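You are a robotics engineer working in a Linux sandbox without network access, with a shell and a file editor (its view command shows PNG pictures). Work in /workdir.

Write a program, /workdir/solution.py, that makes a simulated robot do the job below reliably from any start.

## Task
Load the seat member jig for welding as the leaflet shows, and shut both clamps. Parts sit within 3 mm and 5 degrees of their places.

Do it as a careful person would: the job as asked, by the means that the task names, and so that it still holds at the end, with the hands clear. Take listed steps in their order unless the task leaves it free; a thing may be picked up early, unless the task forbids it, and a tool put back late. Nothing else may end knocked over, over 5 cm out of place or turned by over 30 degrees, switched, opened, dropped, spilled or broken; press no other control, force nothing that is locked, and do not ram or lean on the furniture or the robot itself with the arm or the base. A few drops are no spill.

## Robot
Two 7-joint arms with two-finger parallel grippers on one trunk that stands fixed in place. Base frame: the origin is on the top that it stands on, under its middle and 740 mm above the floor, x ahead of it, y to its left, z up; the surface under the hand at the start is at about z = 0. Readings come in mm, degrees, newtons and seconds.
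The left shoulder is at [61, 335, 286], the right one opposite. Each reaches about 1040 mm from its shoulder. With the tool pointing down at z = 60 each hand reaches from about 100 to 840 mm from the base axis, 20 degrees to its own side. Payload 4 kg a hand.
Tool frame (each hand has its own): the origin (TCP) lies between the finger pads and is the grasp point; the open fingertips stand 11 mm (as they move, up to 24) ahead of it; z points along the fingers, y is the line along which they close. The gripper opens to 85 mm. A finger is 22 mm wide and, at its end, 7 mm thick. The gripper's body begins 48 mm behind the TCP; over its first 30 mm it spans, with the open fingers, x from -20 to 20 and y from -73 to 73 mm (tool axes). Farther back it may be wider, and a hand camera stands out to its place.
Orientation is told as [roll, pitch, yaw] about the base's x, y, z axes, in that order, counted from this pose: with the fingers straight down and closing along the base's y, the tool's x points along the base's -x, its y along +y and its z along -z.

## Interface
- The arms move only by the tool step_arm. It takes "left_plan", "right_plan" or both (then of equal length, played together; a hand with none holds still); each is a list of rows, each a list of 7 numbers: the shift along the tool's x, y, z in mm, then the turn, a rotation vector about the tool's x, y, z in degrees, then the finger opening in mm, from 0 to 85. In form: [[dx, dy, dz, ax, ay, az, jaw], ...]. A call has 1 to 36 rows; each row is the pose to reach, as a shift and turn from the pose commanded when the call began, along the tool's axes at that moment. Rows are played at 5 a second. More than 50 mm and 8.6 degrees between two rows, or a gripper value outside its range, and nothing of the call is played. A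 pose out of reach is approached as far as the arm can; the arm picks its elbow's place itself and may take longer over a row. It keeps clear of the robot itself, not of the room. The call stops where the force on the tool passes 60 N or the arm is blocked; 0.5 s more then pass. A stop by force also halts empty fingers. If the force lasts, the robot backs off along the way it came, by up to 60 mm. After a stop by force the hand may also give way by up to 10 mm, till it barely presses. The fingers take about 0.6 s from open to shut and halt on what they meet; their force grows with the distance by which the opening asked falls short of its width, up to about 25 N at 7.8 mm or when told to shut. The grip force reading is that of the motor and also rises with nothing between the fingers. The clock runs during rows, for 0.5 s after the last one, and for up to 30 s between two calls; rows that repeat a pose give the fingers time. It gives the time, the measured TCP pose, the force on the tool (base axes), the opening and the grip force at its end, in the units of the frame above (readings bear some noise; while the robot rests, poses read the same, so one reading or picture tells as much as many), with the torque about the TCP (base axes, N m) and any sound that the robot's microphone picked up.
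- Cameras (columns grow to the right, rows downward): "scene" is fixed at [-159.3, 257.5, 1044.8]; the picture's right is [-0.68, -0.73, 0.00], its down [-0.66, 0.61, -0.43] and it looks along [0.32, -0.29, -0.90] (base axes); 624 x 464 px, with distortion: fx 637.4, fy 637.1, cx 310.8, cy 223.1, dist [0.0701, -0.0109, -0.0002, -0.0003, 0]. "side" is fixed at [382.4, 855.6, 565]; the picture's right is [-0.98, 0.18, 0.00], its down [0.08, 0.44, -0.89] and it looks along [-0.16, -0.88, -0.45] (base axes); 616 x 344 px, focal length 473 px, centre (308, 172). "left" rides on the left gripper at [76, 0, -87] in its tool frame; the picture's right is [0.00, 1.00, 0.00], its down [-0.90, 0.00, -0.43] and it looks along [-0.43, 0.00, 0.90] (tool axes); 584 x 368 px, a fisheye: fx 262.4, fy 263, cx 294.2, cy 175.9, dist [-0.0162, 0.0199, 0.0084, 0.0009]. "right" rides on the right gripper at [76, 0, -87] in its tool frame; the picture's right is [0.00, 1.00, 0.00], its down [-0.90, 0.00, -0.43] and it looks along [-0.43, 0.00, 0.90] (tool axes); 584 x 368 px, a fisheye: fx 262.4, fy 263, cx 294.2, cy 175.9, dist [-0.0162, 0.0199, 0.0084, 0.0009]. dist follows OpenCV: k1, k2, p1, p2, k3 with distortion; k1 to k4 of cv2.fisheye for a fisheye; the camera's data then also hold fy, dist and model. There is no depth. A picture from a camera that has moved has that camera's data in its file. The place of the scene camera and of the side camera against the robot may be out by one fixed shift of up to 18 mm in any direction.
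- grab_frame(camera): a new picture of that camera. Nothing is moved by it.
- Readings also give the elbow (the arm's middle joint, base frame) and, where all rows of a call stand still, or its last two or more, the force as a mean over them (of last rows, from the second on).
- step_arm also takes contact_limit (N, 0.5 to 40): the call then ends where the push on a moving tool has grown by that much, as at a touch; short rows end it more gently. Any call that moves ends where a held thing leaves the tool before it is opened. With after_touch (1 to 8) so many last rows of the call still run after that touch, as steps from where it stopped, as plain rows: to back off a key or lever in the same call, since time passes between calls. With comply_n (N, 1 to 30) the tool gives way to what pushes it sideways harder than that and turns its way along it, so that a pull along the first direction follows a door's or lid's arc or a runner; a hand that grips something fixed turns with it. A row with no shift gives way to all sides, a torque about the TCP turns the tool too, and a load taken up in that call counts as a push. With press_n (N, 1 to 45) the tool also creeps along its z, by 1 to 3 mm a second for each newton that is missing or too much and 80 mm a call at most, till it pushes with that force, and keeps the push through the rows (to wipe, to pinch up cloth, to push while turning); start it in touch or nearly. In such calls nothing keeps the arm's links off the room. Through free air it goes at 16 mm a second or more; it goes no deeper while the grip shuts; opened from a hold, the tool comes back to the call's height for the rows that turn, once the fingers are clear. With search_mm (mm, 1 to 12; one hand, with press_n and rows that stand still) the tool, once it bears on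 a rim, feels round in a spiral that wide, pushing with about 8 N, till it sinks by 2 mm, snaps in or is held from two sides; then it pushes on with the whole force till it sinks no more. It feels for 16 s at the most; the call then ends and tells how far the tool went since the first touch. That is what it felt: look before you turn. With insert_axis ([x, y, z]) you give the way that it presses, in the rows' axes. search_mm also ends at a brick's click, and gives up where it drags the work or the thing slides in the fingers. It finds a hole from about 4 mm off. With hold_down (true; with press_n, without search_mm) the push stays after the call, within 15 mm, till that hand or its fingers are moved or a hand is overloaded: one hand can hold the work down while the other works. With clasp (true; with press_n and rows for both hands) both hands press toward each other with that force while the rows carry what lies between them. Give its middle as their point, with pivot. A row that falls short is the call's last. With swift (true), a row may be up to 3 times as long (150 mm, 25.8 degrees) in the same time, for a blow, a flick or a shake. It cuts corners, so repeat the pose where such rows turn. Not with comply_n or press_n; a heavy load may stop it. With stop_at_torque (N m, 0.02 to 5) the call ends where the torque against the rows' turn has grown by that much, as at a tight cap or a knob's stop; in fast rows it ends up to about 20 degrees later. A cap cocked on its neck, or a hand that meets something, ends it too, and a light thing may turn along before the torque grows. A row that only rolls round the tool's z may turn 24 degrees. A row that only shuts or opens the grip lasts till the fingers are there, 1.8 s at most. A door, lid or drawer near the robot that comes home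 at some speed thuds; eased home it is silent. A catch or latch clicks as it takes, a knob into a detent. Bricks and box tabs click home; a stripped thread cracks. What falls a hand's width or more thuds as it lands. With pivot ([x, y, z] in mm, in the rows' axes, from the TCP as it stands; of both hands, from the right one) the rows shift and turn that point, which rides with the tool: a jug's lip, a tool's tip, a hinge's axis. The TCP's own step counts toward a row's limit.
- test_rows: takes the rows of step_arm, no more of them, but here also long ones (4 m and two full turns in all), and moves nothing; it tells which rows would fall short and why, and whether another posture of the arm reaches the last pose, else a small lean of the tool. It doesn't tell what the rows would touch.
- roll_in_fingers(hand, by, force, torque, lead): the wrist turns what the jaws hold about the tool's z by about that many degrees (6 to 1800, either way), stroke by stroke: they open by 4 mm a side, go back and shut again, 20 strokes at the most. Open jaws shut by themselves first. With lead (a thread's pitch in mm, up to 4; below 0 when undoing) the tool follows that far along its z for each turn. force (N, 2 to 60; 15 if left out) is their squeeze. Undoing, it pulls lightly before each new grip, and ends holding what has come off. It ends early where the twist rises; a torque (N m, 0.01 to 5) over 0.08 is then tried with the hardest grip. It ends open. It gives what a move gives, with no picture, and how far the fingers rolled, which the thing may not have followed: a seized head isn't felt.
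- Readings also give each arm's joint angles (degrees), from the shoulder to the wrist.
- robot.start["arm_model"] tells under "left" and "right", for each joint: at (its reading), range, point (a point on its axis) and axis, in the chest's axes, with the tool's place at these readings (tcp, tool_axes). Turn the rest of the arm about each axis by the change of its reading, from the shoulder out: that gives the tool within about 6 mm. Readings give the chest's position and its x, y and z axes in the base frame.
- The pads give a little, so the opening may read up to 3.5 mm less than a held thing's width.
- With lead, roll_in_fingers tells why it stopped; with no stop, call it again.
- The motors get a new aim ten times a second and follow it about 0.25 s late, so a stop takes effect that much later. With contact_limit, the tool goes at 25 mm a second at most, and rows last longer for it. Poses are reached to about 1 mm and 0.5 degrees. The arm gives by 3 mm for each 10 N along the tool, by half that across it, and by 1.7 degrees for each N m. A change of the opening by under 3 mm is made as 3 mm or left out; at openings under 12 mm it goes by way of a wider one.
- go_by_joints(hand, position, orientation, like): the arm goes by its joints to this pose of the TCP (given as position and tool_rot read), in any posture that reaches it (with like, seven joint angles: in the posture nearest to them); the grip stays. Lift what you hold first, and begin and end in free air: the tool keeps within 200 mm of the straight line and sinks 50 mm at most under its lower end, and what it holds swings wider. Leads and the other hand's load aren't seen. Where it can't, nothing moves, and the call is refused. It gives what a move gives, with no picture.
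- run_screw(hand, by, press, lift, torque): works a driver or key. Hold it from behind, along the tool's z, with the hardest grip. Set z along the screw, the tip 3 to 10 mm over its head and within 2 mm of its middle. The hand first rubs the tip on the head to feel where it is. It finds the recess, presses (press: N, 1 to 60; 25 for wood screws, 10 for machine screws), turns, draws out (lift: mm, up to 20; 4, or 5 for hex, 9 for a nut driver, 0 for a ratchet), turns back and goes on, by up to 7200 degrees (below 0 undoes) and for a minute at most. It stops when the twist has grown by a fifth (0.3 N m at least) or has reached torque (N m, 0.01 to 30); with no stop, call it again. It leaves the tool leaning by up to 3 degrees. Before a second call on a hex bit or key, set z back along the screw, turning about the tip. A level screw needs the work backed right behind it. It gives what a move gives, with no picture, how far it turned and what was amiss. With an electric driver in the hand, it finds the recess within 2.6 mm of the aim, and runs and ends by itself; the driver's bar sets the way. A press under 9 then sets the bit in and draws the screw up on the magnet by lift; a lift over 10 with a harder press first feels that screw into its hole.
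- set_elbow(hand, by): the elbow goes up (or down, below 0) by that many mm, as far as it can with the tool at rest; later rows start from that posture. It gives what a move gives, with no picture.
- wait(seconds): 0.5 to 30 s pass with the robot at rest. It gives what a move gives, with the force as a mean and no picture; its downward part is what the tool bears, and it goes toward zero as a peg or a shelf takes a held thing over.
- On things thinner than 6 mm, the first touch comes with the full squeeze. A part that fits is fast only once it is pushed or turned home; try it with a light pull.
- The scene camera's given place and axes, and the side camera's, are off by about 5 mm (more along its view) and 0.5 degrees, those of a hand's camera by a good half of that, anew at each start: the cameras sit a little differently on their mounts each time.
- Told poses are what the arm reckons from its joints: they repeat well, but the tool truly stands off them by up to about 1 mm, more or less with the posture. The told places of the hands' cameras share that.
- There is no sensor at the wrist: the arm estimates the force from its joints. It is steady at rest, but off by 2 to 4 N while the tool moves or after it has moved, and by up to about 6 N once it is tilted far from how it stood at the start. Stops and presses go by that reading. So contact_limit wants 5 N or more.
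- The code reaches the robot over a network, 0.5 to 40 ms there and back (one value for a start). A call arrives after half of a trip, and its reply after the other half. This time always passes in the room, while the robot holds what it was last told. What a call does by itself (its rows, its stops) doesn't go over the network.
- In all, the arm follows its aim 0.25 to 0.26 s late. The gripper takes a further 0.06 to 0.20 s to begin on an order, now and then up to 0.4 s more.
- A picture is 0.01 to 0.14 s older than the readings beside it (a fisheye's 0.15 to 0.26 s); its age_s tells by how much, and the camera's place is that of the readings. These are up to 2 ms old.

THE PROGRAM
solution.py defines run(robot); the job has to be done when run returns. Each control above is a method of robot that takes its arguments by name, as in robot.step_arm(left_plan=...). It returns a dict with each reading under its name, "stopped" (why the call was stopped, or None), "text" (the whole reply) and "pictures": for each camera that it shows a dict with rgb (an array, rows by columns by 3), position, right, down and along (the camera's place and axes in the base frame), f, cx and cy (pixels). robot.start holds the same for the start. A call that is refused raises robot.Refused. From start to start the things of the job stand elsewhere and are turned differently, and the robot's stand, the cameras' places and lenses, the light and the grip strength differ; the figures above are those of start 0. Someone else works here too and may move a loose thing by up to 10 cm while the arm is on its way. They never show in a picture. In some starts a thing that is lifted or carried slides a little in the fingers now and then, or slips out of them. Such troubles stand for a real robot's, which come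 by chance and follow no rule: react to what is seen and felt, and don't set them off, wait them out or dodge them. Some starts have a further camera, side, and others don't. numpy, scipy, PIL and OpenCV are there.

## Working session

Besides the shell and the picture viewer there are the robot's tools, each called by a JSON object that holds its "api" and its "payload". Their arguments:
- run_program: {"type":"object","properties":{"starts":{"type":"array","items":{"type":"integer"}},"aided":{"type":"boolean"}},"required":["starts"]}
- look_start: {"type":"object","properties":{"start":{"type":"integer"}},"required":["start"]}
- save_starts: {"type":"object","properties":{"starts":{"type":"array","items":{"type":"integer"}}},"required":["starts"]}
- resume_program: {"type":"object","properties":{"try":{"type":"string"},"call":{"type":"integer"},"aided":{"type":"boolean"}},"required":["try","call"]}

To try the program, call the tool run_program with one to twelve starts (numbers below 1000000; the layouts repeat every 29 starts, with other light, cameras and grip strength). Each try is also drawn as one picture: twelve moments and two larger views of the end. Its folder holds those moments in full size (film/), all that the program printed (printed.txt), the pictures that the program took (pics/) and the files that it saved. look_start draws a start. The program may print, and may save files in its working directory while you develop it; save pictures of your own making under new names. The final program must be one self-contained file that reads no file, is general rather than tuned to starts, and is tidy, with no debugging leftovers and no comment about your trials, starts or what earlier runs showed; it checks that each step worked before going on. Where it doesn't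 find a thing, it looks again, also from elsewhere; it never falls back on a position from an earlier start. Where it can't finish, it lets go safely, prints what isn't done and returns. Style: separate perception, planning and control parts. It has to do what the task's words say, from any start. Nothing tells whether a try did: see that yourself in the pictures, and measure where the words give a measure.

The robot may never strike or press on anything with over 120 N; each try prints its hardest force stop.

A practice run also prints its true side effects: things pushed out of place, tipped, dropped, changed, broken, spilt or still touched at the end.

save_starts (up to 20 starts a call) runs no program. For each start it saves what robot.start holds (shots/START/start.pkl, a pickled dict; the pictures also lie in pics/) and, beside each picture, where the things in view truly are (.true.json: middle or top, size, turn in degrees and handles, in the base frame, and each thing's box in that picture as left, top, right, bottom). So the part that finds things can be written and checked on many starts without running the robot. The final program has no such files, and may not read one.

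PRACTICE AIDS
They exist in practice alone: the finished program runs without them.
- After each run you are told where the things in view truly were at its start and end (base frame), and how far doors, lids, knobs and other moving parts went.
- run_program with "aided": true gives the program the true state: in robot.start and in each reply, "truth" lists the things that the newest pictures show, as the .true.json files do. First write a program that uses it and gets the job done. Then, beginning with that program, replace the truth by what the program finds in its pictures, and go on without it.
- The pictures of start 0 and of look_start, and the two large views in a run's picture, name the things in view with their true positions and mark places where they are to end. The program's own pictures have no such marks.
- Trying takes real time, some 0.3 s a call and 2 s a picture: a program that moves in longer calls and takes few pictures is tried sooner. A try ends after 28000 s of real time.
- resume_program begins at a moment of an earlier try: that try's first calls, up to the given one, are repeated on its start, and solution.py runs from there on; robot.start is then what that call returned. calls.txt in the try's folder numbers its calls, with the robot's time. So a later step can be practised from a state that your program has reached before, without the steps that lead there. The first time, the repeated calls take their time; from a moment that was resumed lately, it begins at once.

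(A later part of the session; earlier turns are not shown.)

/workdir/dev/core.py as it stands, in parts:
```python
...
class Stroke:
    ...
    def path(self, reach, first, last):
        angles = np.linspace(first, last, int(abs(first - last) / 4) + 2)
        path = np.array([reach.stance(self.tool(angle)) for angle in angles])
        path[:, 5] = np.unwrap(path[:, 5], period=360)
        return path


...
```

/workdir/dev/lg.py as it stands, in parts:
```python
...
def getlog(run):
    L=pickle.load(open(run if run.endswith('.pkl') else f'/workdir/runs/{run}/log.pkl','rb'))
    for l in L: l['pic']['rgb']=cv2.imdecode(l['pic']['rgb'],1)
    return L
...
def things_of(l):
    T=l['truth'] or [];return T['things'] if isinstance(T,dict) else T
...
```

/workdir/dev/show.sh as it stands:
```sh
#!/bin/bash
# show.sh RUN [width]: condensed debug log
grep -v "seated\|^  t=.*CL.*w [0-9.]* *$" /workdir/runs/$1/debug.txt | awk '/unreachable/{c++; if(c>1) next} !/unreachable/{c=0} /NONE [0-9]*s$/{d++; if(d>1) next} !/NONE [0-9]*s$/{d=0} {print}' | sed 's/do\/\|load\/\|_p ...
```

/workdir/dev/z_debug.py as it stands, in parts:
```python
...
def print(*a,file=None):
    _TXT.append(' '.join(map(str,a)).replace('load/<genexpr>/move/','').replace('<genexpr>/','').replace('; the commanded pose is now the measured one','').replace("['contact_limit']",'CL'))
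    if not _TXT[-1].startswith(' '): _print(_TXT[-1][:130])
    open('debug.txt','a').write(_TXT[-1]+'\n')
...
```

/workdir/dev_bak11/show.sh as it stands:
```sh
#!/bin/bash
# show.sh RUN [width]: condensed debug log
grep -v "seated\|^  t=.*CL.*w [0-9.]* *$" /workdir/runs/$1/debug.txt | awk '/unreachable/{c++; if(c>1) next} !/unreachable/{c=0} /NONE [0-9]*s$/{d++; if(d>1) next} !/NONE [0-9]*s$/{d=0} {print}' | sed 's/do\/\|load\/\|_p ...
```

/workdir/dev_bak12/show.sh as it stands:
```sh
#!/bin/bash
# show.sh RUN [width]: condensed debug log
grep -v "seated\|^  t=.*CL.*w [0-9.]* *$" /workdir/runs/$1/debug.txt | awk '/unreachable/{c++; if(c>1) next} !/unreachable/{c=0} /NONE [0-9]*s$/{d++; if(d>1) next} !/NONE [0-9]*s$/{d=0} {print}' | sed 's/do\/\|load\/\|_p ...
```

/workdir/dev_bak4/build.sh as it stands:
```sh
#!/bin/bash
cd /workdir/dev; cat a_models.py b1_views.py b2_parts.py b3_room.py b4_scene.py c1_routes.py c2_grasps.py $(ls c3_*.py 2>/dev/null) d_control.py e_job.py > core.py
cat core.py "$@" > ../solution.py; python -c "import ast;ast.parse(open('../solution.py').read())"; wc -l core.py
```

{"api": "run_program", "payload": {"starts": [130,131,132,133,134,135,136,137], "aided": true}}

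```text
start 130: the program ran to its end; ended at 1298 s after 749 calls; force stops 0; side effects: none; picture: runs/033_start130/film.png
truly, at the start (base frame, mm): pressed channel middle [121.0, -137.0, 8.0], turned -86.0 degrees; dark angle bracket middle [227.0, 182.0, 21.0], turned -44.0 degrees; gold bridge bracket middle [231.0, -390.0, 13.0], turned -124.0 degrees; large weld nut middle [88.0, 179.0, 5.0], turned 76.0 degrees; large weld nut middle [82.0, 122.0, 5.0], turned -90.0 degrees; red hold-down clamp middle [285.0, 110.0, 74.0], turned to 95.0 degrees (shut 0.0, open 95.0); yellow hold-down clamp middle [285.0, -309.0, 75.0], turned to 95.0 degrees (shut 0.0, open 95.0); leaflet middle [481.0, -77.0, 133.0], turned -93.0 degrees
truly, at the end (base frame, mm): pressed channel middle [285.0, -100.0, 44.0], turned -90.0 degrees; dark angle bracket middle [284.0, -2.0, 60.0], turned -90.0 degrees; gold bridge bracket middle [285.0, -173.0, 51.0], turned -90.0 degrees; large weld nut middle [285.0, -102.0, 43.0], turned -90.0 degrees; large weld nut middle [285.0, -64.0, 43.0], turned -90.0 degrees; yellow hold-down clamp middle [285.0, -260.0, 102.0], turned to 0.0 degrees (shut 0.0, open 95.0); leaflet middle [481.0, -77.0, 133.0], turned -93.0 degrees; red hold-down clamp middle [285.0, 61.0, 103.0], turned to 0.0 degrees (shut 0.0, open 95.0); burnt pin middle [91.0, 568.0, 35.0], turned -90.0 degrees; leaflet middle [464.0, 540.0, 133.0], turned -90.0 degrees; copper crown middle [85.0, 440.0, 11.0], turned -90.0 degrees
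truly, parts that move: red hold-down clamp turns from 0 (shut) to 95 (open) degrees: 95 at the start, -0 to 95 on the way, 0 at the end; yellow hold-down clamp turns from 0 (shut) to 95 (open) degrees: 95 at the start, -0 to 95 on the way, 0 at the end
INJECTED drop of channel at [  1. -31. 164.]
the left hand was stopped on its way: stopped in row 4 (left hand): the held thing left the tool
lifting the weld nut was stopped
lifting the weld nut was stopped
lifting the weld nut was stopped
the fingers didn't get hold of the weld nut
the right hand was stopped on its way: stopped in row 20 (right hand): the held thing left the tool
INJECTED drop of angle bracket at [-74. -55. 169.]
the right hand was stopped on its way: stopped in row 25 (right hand): the held thing left the tool
The jig is loaded and both clamps are shut.
cpu 355 longest 39

start 131: the program ran to its end; ended at 1265 s after 642 calls; force stops 0; side effects: none; picture: runs/033_start131/film.png
truly, at the start (base frame, mm): pressed channel middle [627.0, 303.0, 8.0], turned -46.0 degrees; dark angle bracket middle [467.0, 290.0, 21.0], turned -46.0 degrees; gold bridge bracket middle [697.0, 511.0, 13.0], turned -22.0 degrees; large weld nut middle [414.0, 153.0, 5.0], turned 175.0 degrees; large weld nut middle [556.0, 276.0, 5.0], turned 147.0 degrees; leaflet middle [302.0, 553.0, 133.0], turned 47.0 degrees; red hold-down clamp middle [287.0, 265.0, 74.0], turned to 95.0 degrees (shut 0.0, open 95.0); yellow hold-down clamp middle [583.0, 561.0, 75.0], turned to 95.0 degrees (shut 0.0, open 95.0); red scrap tray middle [145.0, 11.0, 14.0], turned 45.0 degrees; copper crown middle [194.0, -110.0, 11.0], turned 45.0 degrees
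truly, at the end (base frame, mm): pressed channel middle [435.0, 414.0, 44.0], turned 45.0 degrees; dark angle bracket middle [366.0, 345.0, 60.0], turned 45.0 degrees; gold bridge bracket middle [486.0, 465.0, 51.0], turned 45.0 degrees; large weld nut middle [437.0, 415.0, 43.0], turned 135.0 degrees; large weld nut middle [410.0, 388.0, 43.0], turned 45.0 degrees; yellow hold-down clamp middle [548.0, 526.0, 102.0], turned to 0.2 degrees (shut 0.0, open 95.0); leaflet middle [302.0, 553.0, 133.0], turned 47.0 degrees; red hold-down clamp middle [321.0, 300.0, 103.0], turned to -0.0 degrees (shut 0.0, open 95.0)
truly, parts that move: red hold-down clamp turns from 0 (shut) to 95 (open) degrees: 95 at the start, -0 to 95 on the way, -0 at the end; yellow hold-down clamp turns from 0 (shut) to 95 (open) degrees: 95 at the start, 0.2 to 95 on the way, 0.2 at the end
INJECTED drop of channel at [ -3. -43. 190.]
lifting the weld nut was stopped
INJECTED drop of weld nut at [-56. -21. 126.]
The jig is loaded and both clamps are shut.
cpu 450 longest 24

start 132: the program ran to its end; ended at 3440 s after 1272 calls; force stops 0; side effects: none; picture: runs/033_start132/film.png
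truly, at the start (base frame, mm): pressed channel middle [138.0, 41.0, 8.0], turned -80.0 degrees; dark angle bracket middle [325.0, 274.0, 21.0], turned -24.0 degrees; gold bridge bracket middle [59.0, -185.0, 13.0], turned -34.0 degrees; large weld nut middle [149.0, 298.0, 5.0], turned -65.0 degrees; large weld nut middle [196.0, 249.0, 5.0], turned 38.0 degrees; leaflet middle [490.0, 99.0, 133.0], turned -89.0 degrees; leaflet middle [464.0, 640.0, 133.0], turned -90.0 degrees; red hold-down clamp middle [285.0, 210.0, 74.0], turned to 95.0 degrees (shut 0.0, open 95.0); yellow hold-down clamp middle [285.0, -209.0, 75.0], turned to 95.0 degrees (shut 0.0, open 95.0); red scrap tray middle [205.0, 490.0, 14.0], turned -90.0 degrees; burnt pin middle [91.0, 668.0, 35.0], turned -90.0 degrees
truly, at the end (base frame, mm): pressed channel middle [285.0, 0.0, 44.0], turned -90.0 degrees; dark angle bracket middle [325.0, 274.0, 21.0], turned -24.0 degrees; gold bridge bracket middle [59.0, -185.0, 13.0], turned -34.0 degrees; large weld nut middle [271.0, 17.0, 43.0], turned -28.0 degrees; large weld nut middle [285.0, 36.0, 43.0], turned -1.0 degrees; red hold-down clamp middle [285.0, 210.0, 74.0], turned to 95.0 degrees (shut 0.0, open 95.0); leaflet middle [490.0, 99.0, 133.0], turned -89.0 degrees; yellow hold-down clamp middle [285.0, -209.0, 75.0], turned to 95.0 degrees (shut 0.0, open 95.0); burnt pin middle [91.0, 668.0, 35.0], turned -90.0 degrees; white pin middle [91.0, 716.0, 35.0], turned -90.0 degrees; blue pin middle [91.0, 764.0, 35.0], turned -90.0 degrees; copper crown middle [85.0, 540.0, 11.0], turned -90.0 degrees; red scrap tray middle [205.0, 490.0, 14.0], turned -90.0 degrees; thin green pin middle [91.0, 812.0, 35.0], turned -90.0 degrees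; leaflet middle [464.0, 640.0, 133.0], turned -90.0 degrees
truly, parts that move: red hold-down clamp turns from 0 (shut) to 95 (open) degrees: 95 at the start, 95 to 95 on the way, 95 at the end; yellow hold-down clamp turns from 0 (shut) to 95 (open) degrees: 95 at the start, 95 to 95 on the way, 95 at the end
INJECTED drop of weld nut at [-16. -20. 130.]
loading the second weld nut didn't work out
Not done: loading the second weld nut, loading the angle bracket, loading the bridge bracket, shutting the red clamp, shutting the
cpu 1885 longest 25

start 133: the program ran to its end; ended at 1164 s after 626 calls; force stops 0; side effects: none; picture: runs/033_start133/film.png
truly, at the start (base frame, mm): pressed channel middle [620.0, 317.0, 8.0], turned 28.0 degrees; dark angle bracket middle [444.0, 217.0, 21.0], turned -49.0 degrees; gold bridge bracket middle [697.0, 601.0, 13.0], turned -20.0 degrees; large weld nut middle [547.0, 148.0, 5.0], turned -26.0 degrees; large weld nut middle [300.0, 40.0, 5.0], turned 16.0 degrees; yellow hold-down clamp middle [583.0, 561.0, 75.0], turned to 95.0 degrees (shut 0.0, open 95.0); leaflet middle [331.0, 599.0, 133.0], turned 47.0 degrees; red hold-down clamp middle [287.0, 265.0, 74.0], turned to 95.0 degrees (shut 0.0, open 95.0); copper crown middle [194.0, -110.0, 11.0], turned 45.0 degrees; red scrap tray middle [145.0, 11.0, 14.0], turned 45.0 degrees; burnt pin middle [100.0, -196.0, 35.0], turned 45.0 degrees
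truly, at the end (base frame, mm): pressed channel middle [435.0, 414.0, 44.0], turned 45.0 degrees; dark angle bracket middle [366.0, 344.0, 60.0], turned 45.0 degrees; gold bridge bracket middle [486.0, 465.0, 51.0], turned 45.0 degrees; large weld nut middle [409.0, 388.0, 43.0], turned -135.0 degrees; large weld nut middle [437.0, 415.0, 43.0], turned 135.0 degrees; yellow hold-down clamp middle [548.0, 526.0, 102.0], turned to -0.0 degrees (shut 0.0, open 95.0); leaflet middle [331.0, 599.0, 133.0], turned 47.0 degrees; red hold-down clamp middle [321.0, 300.0, 103.0], turned to 0.2 degrees (shut 0.0, open 95.0)
truly, parts that move: yellow hold-down clamp turns from 0 (shut) to 95 (open) degrees: 95 at the start, -0 to 95 on the way, -0 at the end; red hold-down clamp turns from 0 (shut) to 95 (open) degrees: 95 at the start, 0.2 to 95 on the way, 0.2 at the end
INJECTED drop of channel at [ -3. -43. 161.]
the left hand was stopped on its way: stopped in row 9 (left hand): the held thing left the tool
INJECTED drop of weld nut at [-13.  -7. 126.]
the weld nut has shifted too far in the fingers
The jig is loaded and both clamps are shut.
cpu 344 longest 38

start 134: the program ran to its end; ended at 728 s after 432 calls; force stops 0; side effects: none; picture: runs/033_start134/film.png
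truly, at the start (base frame, mm): pressed channel middle [516.0, 299.0, 8.0], turned 43.0 degrees; dark angle bracket middle [399.0, 21.0, 21.0], turned -19.0 degrees; gold bridge bracket middle [767.0, 419.0, 13.0], turned 53.0 degrees; large weld nut middle [244.0, 100.0, 5.0], turned 136.0 degrees; large weld nut middle [273.0, 155.0, 5.0], turned 144.0 degrees; leaflet middle [347.0, 611.0, 133.0], turned 49.0 degrees; yellow hold-down clamp middle [583.0, 561.0, 75.0], turned to 95.0 degrees (shut 0.0, open 95.0); red hold-down clamp middle [287.0, 265.0, 74.0], turned to 95.0 degrees (shut 0.0, open 95.0); red scrap tray middle [145.0, 11.0, 14.0], turned 45.0 degrees; copper crown middle [194.0, -110.0, 11.0], turned 45.0 degrees
truly, at the end (base frame, mm): pressed channel middle [435.0, 414.0, 44.0], turned 45.0 degrees; dark angle bracket middle [365.0, 344.0, 60.0], turned 45.0 degrees; gold bridge bracket middle [486.0, 464.0, 51.0], turned -135.0 degrees; large weld nut middle [409.0, 388.0, 43.0], turned -135.0 degrees; large weld nut middle [436.0, 415.0, 43.0], turned -136.0 degrees; yellow hold-down clamp middle [548.0, 526.0, 102.0], turned to 0.2 degrees (shut 0.0, open 95.0); leaflet middle [347.0, 611.0, 133.0], turned 49.0 degrees; red hold-down clamp middle [321.0, 300.0, 103.0], turned to 0.1 degrees (shut 0.0, open 95.0)
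truly, parts that move: yellow hold-down clamp turns from 0 (shut) to 95 (open) degrees: 95 at the start, 0.2 to 95 on the way, 0.2 at the end; red hold-down clamp turns from 0 (shut) to 95 (open) degrees: 95 at the start, 0.1 to 95 on the way, 0.1 at the end
the left hand was stopped on its way: stopped in row 6 (left hand): the held thing left the tool
INJECTED drop of weld nut at [-60. -28. 128.]
INJECTED drop of bridge bracket at [ 77. -74. 131.]
The jig is loaded and both clamps are shut.
cpu 152 longest 22

start 135: the program ran to its end; ended at 755 s after 409 calls; force stops 0; side effects: none; picture: runs/033_start135/film.png
truly, at the start (base frame, mm): pressed channel middle [120.0, -47.0, 8.0], turned -95.0 degrees; dark angle bracket middle [332.0, 281.0, 21.0], turned 35.0 degrees; gold bridge bracket middle [191.0, -300.0, 13.0], turned 152.0 degrees; large weld nut middle [39.0, 205.0, 5.0], turned 21.0 degrees; large weld nut middle [45.0, 162.0, 5.0], turned 51.0 degrees; leaflet middle [481.0, -66.0, 133.0], turned -85.0 degrees; leaflet middle [464.0, 640.0, 133.0], turned -90.0 degrees; yellow hold-down clamp middle [285.0, -209.0, 75.0], turned to 95.0 degrees (shut 0.0, open 95.0); red hold-down clamp middle [285.0, 210.0, 74.0], turned to 95.0 degrees (shut 0.0, open 95.0); red scrap tray middle [205.0, 490.0, 14.0], turned -90.0 degrees
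truly, at the end (base frame, mm): pressed channel middle [285.0, 0.0, 44.0], turned -90.0 degrees; dark angle bracket middle [285.0, 98.0, 60.0], turned -90.0 degrees; gold bridge bracket middle [285.0, -73.0, 51.0], turned -90.0 degrees; large weld nut middle [285.0, -2.0, 43.0], turned 0.0 degrees; large weld nut middle [285.0, 36.0, 43.0], turned 0.0 degrees; yellow hold-down clamp middle [285.0, -160.0, 102.0], turned to 0.1 degrees (shut 0.0, open 95.0); leaflet middle [481.0, -66.0, 133.0], turned -85.0 degrees; red hold-down clamp middle [285.0, 161.0, 103.0], turned to 0.3 degrees (shut 0.0, open 95.0)
truly, parts that move: yellow hold-down clamp turns from 0 (shut) to 95 (open) degrees: 95 at the start, 0.1 to 95 on the way, 0.1 at the end; red hold-down clamp turns from 0 (shut) to 95 (open) degrees: 95 at the start, 0.3 to 95 on the way, 0.3 at the end
INJECTED drop of channel at [ 18. -45. 205.]
INJECTED drop of weld nut at [-40. -52. 124.]
the bridge bracket is no longer where it was
The jig is loaded and both clamps are shut.
cpu 160 longest 25

start 136: the program ran to its end; ended at 654 s after 396 calls; force stops 0; side effects: none; picture: runs/033_start136/film.png
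truly, at the start (base frame, mm): pressed channel middle [543.0, 273.0, 8.0], turned 14.0 degrees; dark angle bracket middle [417.0, 111.0, 21.0], turned -49.0 degrees; gold bridge bracket middle [645.0, 508.0, 13.0], turned -88.0 degrees; large weld nut middle [184.0, 212.0, 5.0], turned -66.0 degrees; large weld nut middle [280.0, 96.0, 5.0], turned -44.0 degrees; leaflet middle [369.0, 642.0, 133.0], turned 43.0 degrees; red hold-down clamp middle [287.0, 265.0, 74.0], turned to 95.0 degrees (shut 0.0, open 95.0); yellow hold-down clamp middle [583.0, 561.0, 75.0], turned to 95.0 degrees (shut 0.0, open 95.0); copper crown middle [194.0, -110.0, 11.0], turned 45.0 degrees; red scrap tray middle [145.0, 11.0, 14.0], turned 45.0 degrees
truly, at the end (base frame, mm): pressed channel middle [435.0, 413.0, 44.0], turned 45.0 degrees; dark angle bracket middle [365.0, 345.0, 60.0], turned 45.0 degrees; gold bridge bracket middle [486.0, 464.0, 51.0], turned -135.0 degrees; large weld nut middle [437.0, 415.0, 43.0], turned -46.0 degrees; large weld nut middle [410.0, 388.0, 43.0], turned -46.0 degrees; yellow hold-down clamp middle [548.0, 526.0, 102.0], turned to -0.0 degrees (shut 0.0, open 95.0); leaflet middle [369.0, 642.0, 133.0], turned 43.0 degrees; red hold-down clamp middle [321.0, 300.0, 103.0], turned to 0.0 degrees (shut 0.0, open 95.0)
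truly, parts that move: red hold-down clamp turns from 0 (shut) to 95 (open) degrees: 95 at the start, -0 to 95 on the way, 0 at the end; yellow hold-down clamp turns from 0 (shut) to 95 (open) degrees: 95 at the start, -0 to 95 on the way, -0 at the end
INJECTED drop of angle bracket at [-113.  -44.  175.]
INJECTED drop of bridge bracket at [ 77. -67. 131.]
The jig is loaded and both clamps are shut.
cpu 130 longest 19

start 137: the program ran to its end; ended at 1332 s after 687 calls; force stops 0; side effects: none; picture: runs/033_start137/film.png
truly, at the start (base frame, mm): pressed channel middle [79.0, -223.0, 8.0], turned 179.0 degrees; dark angle bracket middle [72.0, 96.0, 21.0], turned 91.0 degrees; gold bridge bracket middle [143.0, -52.0, 13.0], turned 58.0 degrees; large weld nut middle [253.0, 139.0, 5.0], turned 43.0 degrees; large weld nut middle [180.0, 225.0, 5.0], turned -160.0 degrees; leaflet middle [479.0, -200.0, 133.0], turned -95.0 degrees; yellow hold-down clamp middle [285.0, -309.0, 75.0], turned to 95.0 degrees (shut 0.0, open 95.0); red hold-down clamp middle [285.0, 110.0, 74.0], turned to 95.0 degrees (shut 0.0, open 95.0)
truly, at the end (base frame, mm): pressed channel middle [285.0, -100.0, 44.0], turned -90.0 degrees; dark angle bracket middle [286.0, -2.0, 60.0], turned -90.0 degrees; gold bridge bracket middle [285.0, -172.0, 51.0], turned 90.0 degrees; large weld nut middle [285.0, -64.0, 43.0], turned 1.0 degrees; large weld nut middle [285.0, -102.0, 43.0], turned -180.0 degrees; yellow hold-down clamp middle [285.0, -260.0, 102.0], turned to -0.0 degrees (shut 0.0, open 95.0); leaflet middle [498.0, -203.0, 133.0], turned -95.0 degrees; red hold-down clamp middle [285.0, 61.0, 103.0], turned to -0.0 degrees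 (shut 0.0, open 95.0); white pin middle [91.0, 616.0, 35.0], turned -90.0 degrees; blue pin middle [91.0, 664.0, 35.0], turned -90.0 degrees; burnt pin middle [91.0, 568.0, 35.0], turned -90.0 degrees; thin green pin middle [91.0, 712.0, 35.0], turned -90.0 degrees; leaflet middle [464.0, 540.0, 133.0], turned -90.0 degrees; copper crown middle [85.0, 440.0, 11.0], turned -90.0 degrees; red scrap tray middle [205.0, 390.0, 14.0], turned -90.0 degrees
truly, parts that move: yellow hold-down clamp turns from 0 (shut) to 95 (open) degrees: 95 at the start, -0 to 95 on the way, -0 at the end; red hold-down clamp turns from 0 (shut) to 95 (open) degrees: 95 at the start, 0 to 95 on the way, -0 at the end
the channel has shifted too far in the fingers
the channel is no longer where it was
INJECTED drop of weld nut at [-83. -25. 162.]
INJECTED drop of bridge bracket at [ 30. -50. 158.]
the right hand was stopped on its way: stopped in row 14 (right hand): the held thing left the tool
The jig is loaded and both clamps are shut.
cpu 419 longest 22
```

```bash
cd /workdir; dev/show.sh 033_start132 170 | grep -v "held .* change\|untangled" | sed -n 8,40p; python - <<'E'
import sys;sys.path.insert(0,'/workdir/dev')
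from lg import *
L=getlog('033_start137');last=None
for n,l in enumerate(L):
    for t in things_of(l):
        if 'leaflet' in t['name'] and t['centre'][1]<300 and t['centre']!=last: print(n,round(l['t']),l['tag'][-40:],t['centre']);last=t['centre']
E
```

```text
 approach weld nut entry 19 goal tilt 0 4 right axis 1 skew 0 gap 41.0 [ -0. -18. -158.] [ 0. -18. -0.] 1s
 #27 confirm weld nut [-0.9 -0.6 -0. 0. 0. 2.3] 0.77
 #28 gripped weld nut [-0.3 -0.1 0. -0. 0. -0. ] true-est [ 0.6 -0.4 0.4] tilt 1 support 0.76
INJECTED drop of weld nut at [-16. -20. 130.]
 #[32, 33] finds [] true {((-36.0, -0.0, 43.0), 0), ((-17.0, -14.0, 43.0), 180)}
 #[32, 33, 34, 35, 36] finds [('weld ', 0, [-17.0, -14.0, 43.0], 0.71)] true {((-36.0, -0.0, 43.0), 0), ((-17.0, -14.0, 43.0), 180)}
 #[37, 38, 39] confirm_find ('weld ', 0, [-17.0, -14.0, 43.0], 0.71)
 approach weld nut entry 19 goal tilt 0 4 NONE 2s
 shove ('weld ', 0, [-17.0, -14.0, 43.0], 0.71) False 1s
 #[46, 47] finds [] true {((-36.0, -0.0, 43.0), 0), ((-17.0, -14.0, 43.0), 180)}
 #[46, 47, 48, 49, 50] finds [('weld ', 0, [-17.0, -14.0, 43.0], 0.72)] true {((-36.0, -0.0, 43.0), 0), ((-17.0, -14.0, 43.0), 180)}
 #[51, 52, 53] confirm_find ('weld ', 0, [-17.0, -14.0, 43.0], 0.67)
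 approach weld nut entry 19 goal tilt 0 4 NONE 2s
 shove ('weld ', 0, [-17.0, -14.0, 43.0], 0.67) False 1s
 #[60, 61] finds [] true {((-36.0, -0.0, 43.0), 0), ((-17.0, -14.0, 43.0), 180)}
 #[60, 61, 62, 63, 64] finds [('weld ', 0, [-17.0, -14.0, 43.0], 0.66)] true {((-36.0, -0.0, 43.0), 0), ((-17.0, -14.0, 43.0), 180)}
 #[65, 66, 67] confirm_find ('weld ', 0, [-17.0, -14.0, 43.0], 0.68)
 approach weld nut entry 19 goal tilt 0 4 NONE 1s
 shove ('weld ', 0, [-17.0, -14.0, 43.0], 0.68) False 2s
 #[74, 75] finds [] true {((-36.0, -0.0, 43.0), 0), ((-17.0, -14.0, 43.0), 180)}
 #[74, 75, 76, 77, 78] finds [('weld ', 0, [-17.0, -14.0, 43.0], 0.69)] true {((-36.0, -0.0, 43.0), 0), ((-17.0, -14.0, 43.0), 180)}
 #[79, 80, 81] confirm_find ('weld ', 0, [-17.0, -14.0, 43.0], 0.66)
 approach weld nut entry 19 goal tilt 0 4 NONE 2s
 shove ('weld ', 0, [-17.0, -14.0, 43.0], 0.66) False 1s
 #[88, 89] finds [] true {((-36.0, -0.0, 43.0), 0), ((-17.0, -14.0, 43.0), 180)}
 #[88, 89, 90, 91, 92] finds [('weld ', 0, [-17.0, -14.0, 43.0], 0.69)] true {((-36.0, -0.0, 43.0), 0), ((-17.0, -14.0, 43.0), 180)}
 #[93, 94, 95] confirm_find ('weld ', 0, [-17.0, -14.0, 43.0], 0.68)
 approach weld nut entry 19 goal tilt 0 4 NONE 2s
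 shove ('weld ', 0, [-17.0, -14.0, 43.0], 0.68) False 2s
 #[102, 103] finds [] true {((-36.0, -0.0, 43.0), 0), ((-17.0, -14.0, 43.0), 180)}
 #[102, 103, 104, 105, 106] finds [('weld ', 0, [-17.0, -14.0, 43.0], 0.69)] true {((-36.0, -0.0, 43.0), 0), ((-17.0, -14.0, 43.0), 180)}
 #[107, 108, 109] confirm_find ('weld ', 0, [-17.0, -14.0, 43.0], 0.66)
 approach weld nut entry 19 goal tilt 0 4 NONE 2s
0 0 do/take_stock/find_jig [479.0, -200.0, 133.0]
102 1237 ad/<genexpr>/move/_dl/deliver/check_load [498.0, -203.0, 133.0]
```

```bash
cd /workdir; python - <<'E'
import sys;sys.path.insert(0,'/workdir/dev')
from lg import *
L=getlog('033_start137')
print([(n,round(l['t'])) for n,l in enumerate(L) if any('leaflet' in t['name'] and t['centre'][1]<300 for t in things_of(l))][-14:])
E
grep -n "#9[0-9] \|#10[0-3] \|approach bridge\|stopped" runs/033_start137/debug.txt | tail -22 | cut -c1-190; grep -n "INJECTED" runs/033_start132/debug.txt; awk '$2>215 && $2<290' runs/033_start132/calls.txt | awk '{printf "%s:%s:%s ",$1,$2,substr($4,1,4)}'; python - <<'E'
import sys;sys.path.insert(0,'/workdir/dev')
from lg import *
L=getlog('033_start132');print([(n,round(L[n]['t'])) for n in range(27,42)])
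E
```

```text
[(72, 869), (75, 894), (76, 900), (77, 905), (78, 924), (79, 931), (86, 1047), (102, 1237), (103, 1243), (104, 1248), (105, 1253), (106, 1261), (107, 1290), (108, 1332)]
117:  approach bridge bracket entry 20 goal tilt 0 2 NONE 0s
118:  approach bridge bracket entry 0 goal tilt 0 36 NONE 0s
119:  approach bridge bracket entry 0 goal tilt 60 36 NONE 0s
120:  approach bridge bracket entry 0 goal tilt 60 36 NONE 0s
121:  approach bridge bracket entry 0 goal tilt 90 36 NONE 0s
122:  approach bridge bracket entry 0 goal tilt None 0 NONE 0s
123:  approach bridge bracket entry 0 goal tilt None 0 NONE 0s
124:  approach bridge bracket entry 0 goal tilt None 0 NONE 0s
125:  approach bridge bracket entry 0 goal tilt None 0 NONE 0s
126:  approach bridge bracket entry 0 goal tilt 180 4 left axis 1 skew 0 gap 73.0 [  0. -24. 139.] [ -0. -24.  90.] 1s
135:  approach bridge bracket entry 20 goal tilt 0 2 NONE 0s
136:  approach bridge bracket entry 0 goal tilt 0 36 NONE 0s
138:  approach bridge bracket entry 0 goal tilt 60 36 right axis 1 skew 0 gap 73.0 [  0.  60. -90.] [  0. -60. 180.] 1s
139:  #93 confirm bridge bracket [ 0.9 -0.1 -0.  -0.   0.  -0.2] 0.8
141:  #94 gripped bridge bracket [ 0.2  0.3 -0.  -0.  -0.   0.1] true-est [-0.9 -1.4  1. ] tilt 180 support 0.91
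142:  t=1160 do/load/rearrange/move/_dl/deliver/go/travel/_pl right [] [169.3 150.9 138.6] [  -0.1    7.1 -129.3] F [-0.4 -0.8  0.7] w 0.0 stopped in row 14 (right hand): the held thing left
143:the right hand was stopped on its way: stopped in row 14 (right hand): the held thing left the tool
146:  approach bridge bracket entry 20 goal tilt 0 2 right axis 1 skew 0 gap 73.0 [  -0.  -18. -141.] [ -0. -18. -90.] 4s
147:  #100 confirm bridge bracket [ 0.8  0.2 -0.  -0.   0.   0.1] 0.83
149:  #101 gripped bridge bracket [ 0.9  0.3 -0.   0.  -0.   0.1] true-est [0.3 0.1 0. ] tilt 0 support 0.87
150:  #102 held bridge bracket change [ 1.2  0.2  5.  -0.1  3.   0. ] support 0.87 true-est [-0.9  0.2 -0.1] tilt 2
153:  #103 held bridge bracket change [-0.5  0.1  0.1 -0.1  0.6 -0.1] support 0.81 true-est [-0.9  0.3 -0.1] tilt 0
28:INJECTED drop of weld nut at [-16. -20. 130.]
148:217.7:step 149:218.8:step 150:219.8:wait 151:219.8:grab 152:219.9:test 153:223.9:step 154:224.9:wait 155:224.9:grab 156:225.5:test 157:228.1:step 158:230.0:set_ 159:231.0:wait 160:231.0:grab 161:231.1:test 162:236.4:step 163:238.8:step 164:239.8:wait 165:239.8:grab 166:240.7:test 167:244.8:step 168:245.8:wait 169:245.8:grab 170:245.9:test 171:250.2:step 172:251.2:wait 173:251.2:grab 174:251.4:test 175:252.9:step 176:258.2:step 177:262.3:step 178:263.3:set_ 179:264.3:wait 180:264.3:grab 181:285.2:test 182:286.7:step 183:287.6:set_ 184:288.6:wait 185:288.7:grab 186:288.8:test [(27, 186), (28, 192), (29, 212), (30, 220), (31, 225), (32, 231), (33, 240), (34, 246), (35, 251), (36, 264), (37, 289), (38, 294), (39, 302), (40, 410), (41, 417)]
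```

```bash
cd /workdir; ls; ls dev; wc -l dev/[a-e]*.py; cat dev/build.sh
```

```text
data
dev
dev_bak10
dev_bak11
dev_bak12
dev_bak4
dev_bak7
dev_bak8
dev_bak9
final_v1.py
pics
runs
shots
solution.py
start0
summ.py
summ2.py
a_models.py
b1_views.py
b2_parts.py
b2b_fallen.py
b3_room.py
b4_scene.py
build.sh
c1_routes.py
c2_grasps.py
c3_clamps.py
cases.py
core.py
crop.py
d_control.py
e1.py
e2.py
e3.py
e4.py
e5.py
e6.py
e7.py
e_job.py
e_survey.py
fitcore.py
jigpar.pkl
jigpar2.pkl
lg.py
lib0.py
m1.py
m2.py
show.sh
sub.py
t1.py
t10.py
t11.py
t12.py
t13.py
t14.py
t15.py
t16.py
t2.py
t20.py
t21.py
t22.py
t23.py
t24.py
t25.py
t26.py
t27.py
t28.py
t29.py
t3.py
t30.py
t31.py
t32.py
t33.py
t34.py
t35.py
t36.py
t37.py
t38.py
t39.py
t4.py
t40.py
t41.py
t42.py
t43.py
t44.py
t45.py
t46.py
t47.py
t48.py
t49.py
t5.py
t50.py
t51.py
t52.py
t53.py
t54.py
t55.py
t56.py
t57.py
t58.py
t6.py
t60.py
t61.py
t62.py
t7.py
t8.py
t9.py
util.py
z_am.py
z_debug.py
z_dropdata.py
z_inject.py
z_lies.py
z_probe.py
z_probe2.py
z_turn.py
   397 dev/a_models.py
   240 dev/b1_views.py
   233 dev/b2_parts.py
   127 dev/b2b_fallen.py
    41 dev/b3_room.py
   126 dev/b4_scene.py
   259 dev/c1_routes.py
   333 dev/c2_grasps.py
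    44 dev/c3_clamps.py
    19 dev/cases.py
  2541 dev/core.py
    13 dev/crop.py
   185 dev/d_control.py
    14 dev/e1.py
    42 dev/e2.py
    18 dev/e3.py
    14 dev/e4.py
   182 dev/e5.py
    26 dev/e6.py
    62 dev/e7.py
   556 dev/e_job.py
    53 dev/e_survey.py
  5525 total
#!/bin/bash
cd /workdir/dev; cat a_models.py b1_views.py b2_parts.py b2b_fallen.py b3_room.py b4_scene.py c1_routes.py c2_grasps.py $(ls c3_*.py 2>/dev/null) d_control.py e_job.py > core.py
cat core.py "$@" > ../solution.py; python -c "import ast;ast.parse(open('../solution.py').read())"; wc -l core.py
```

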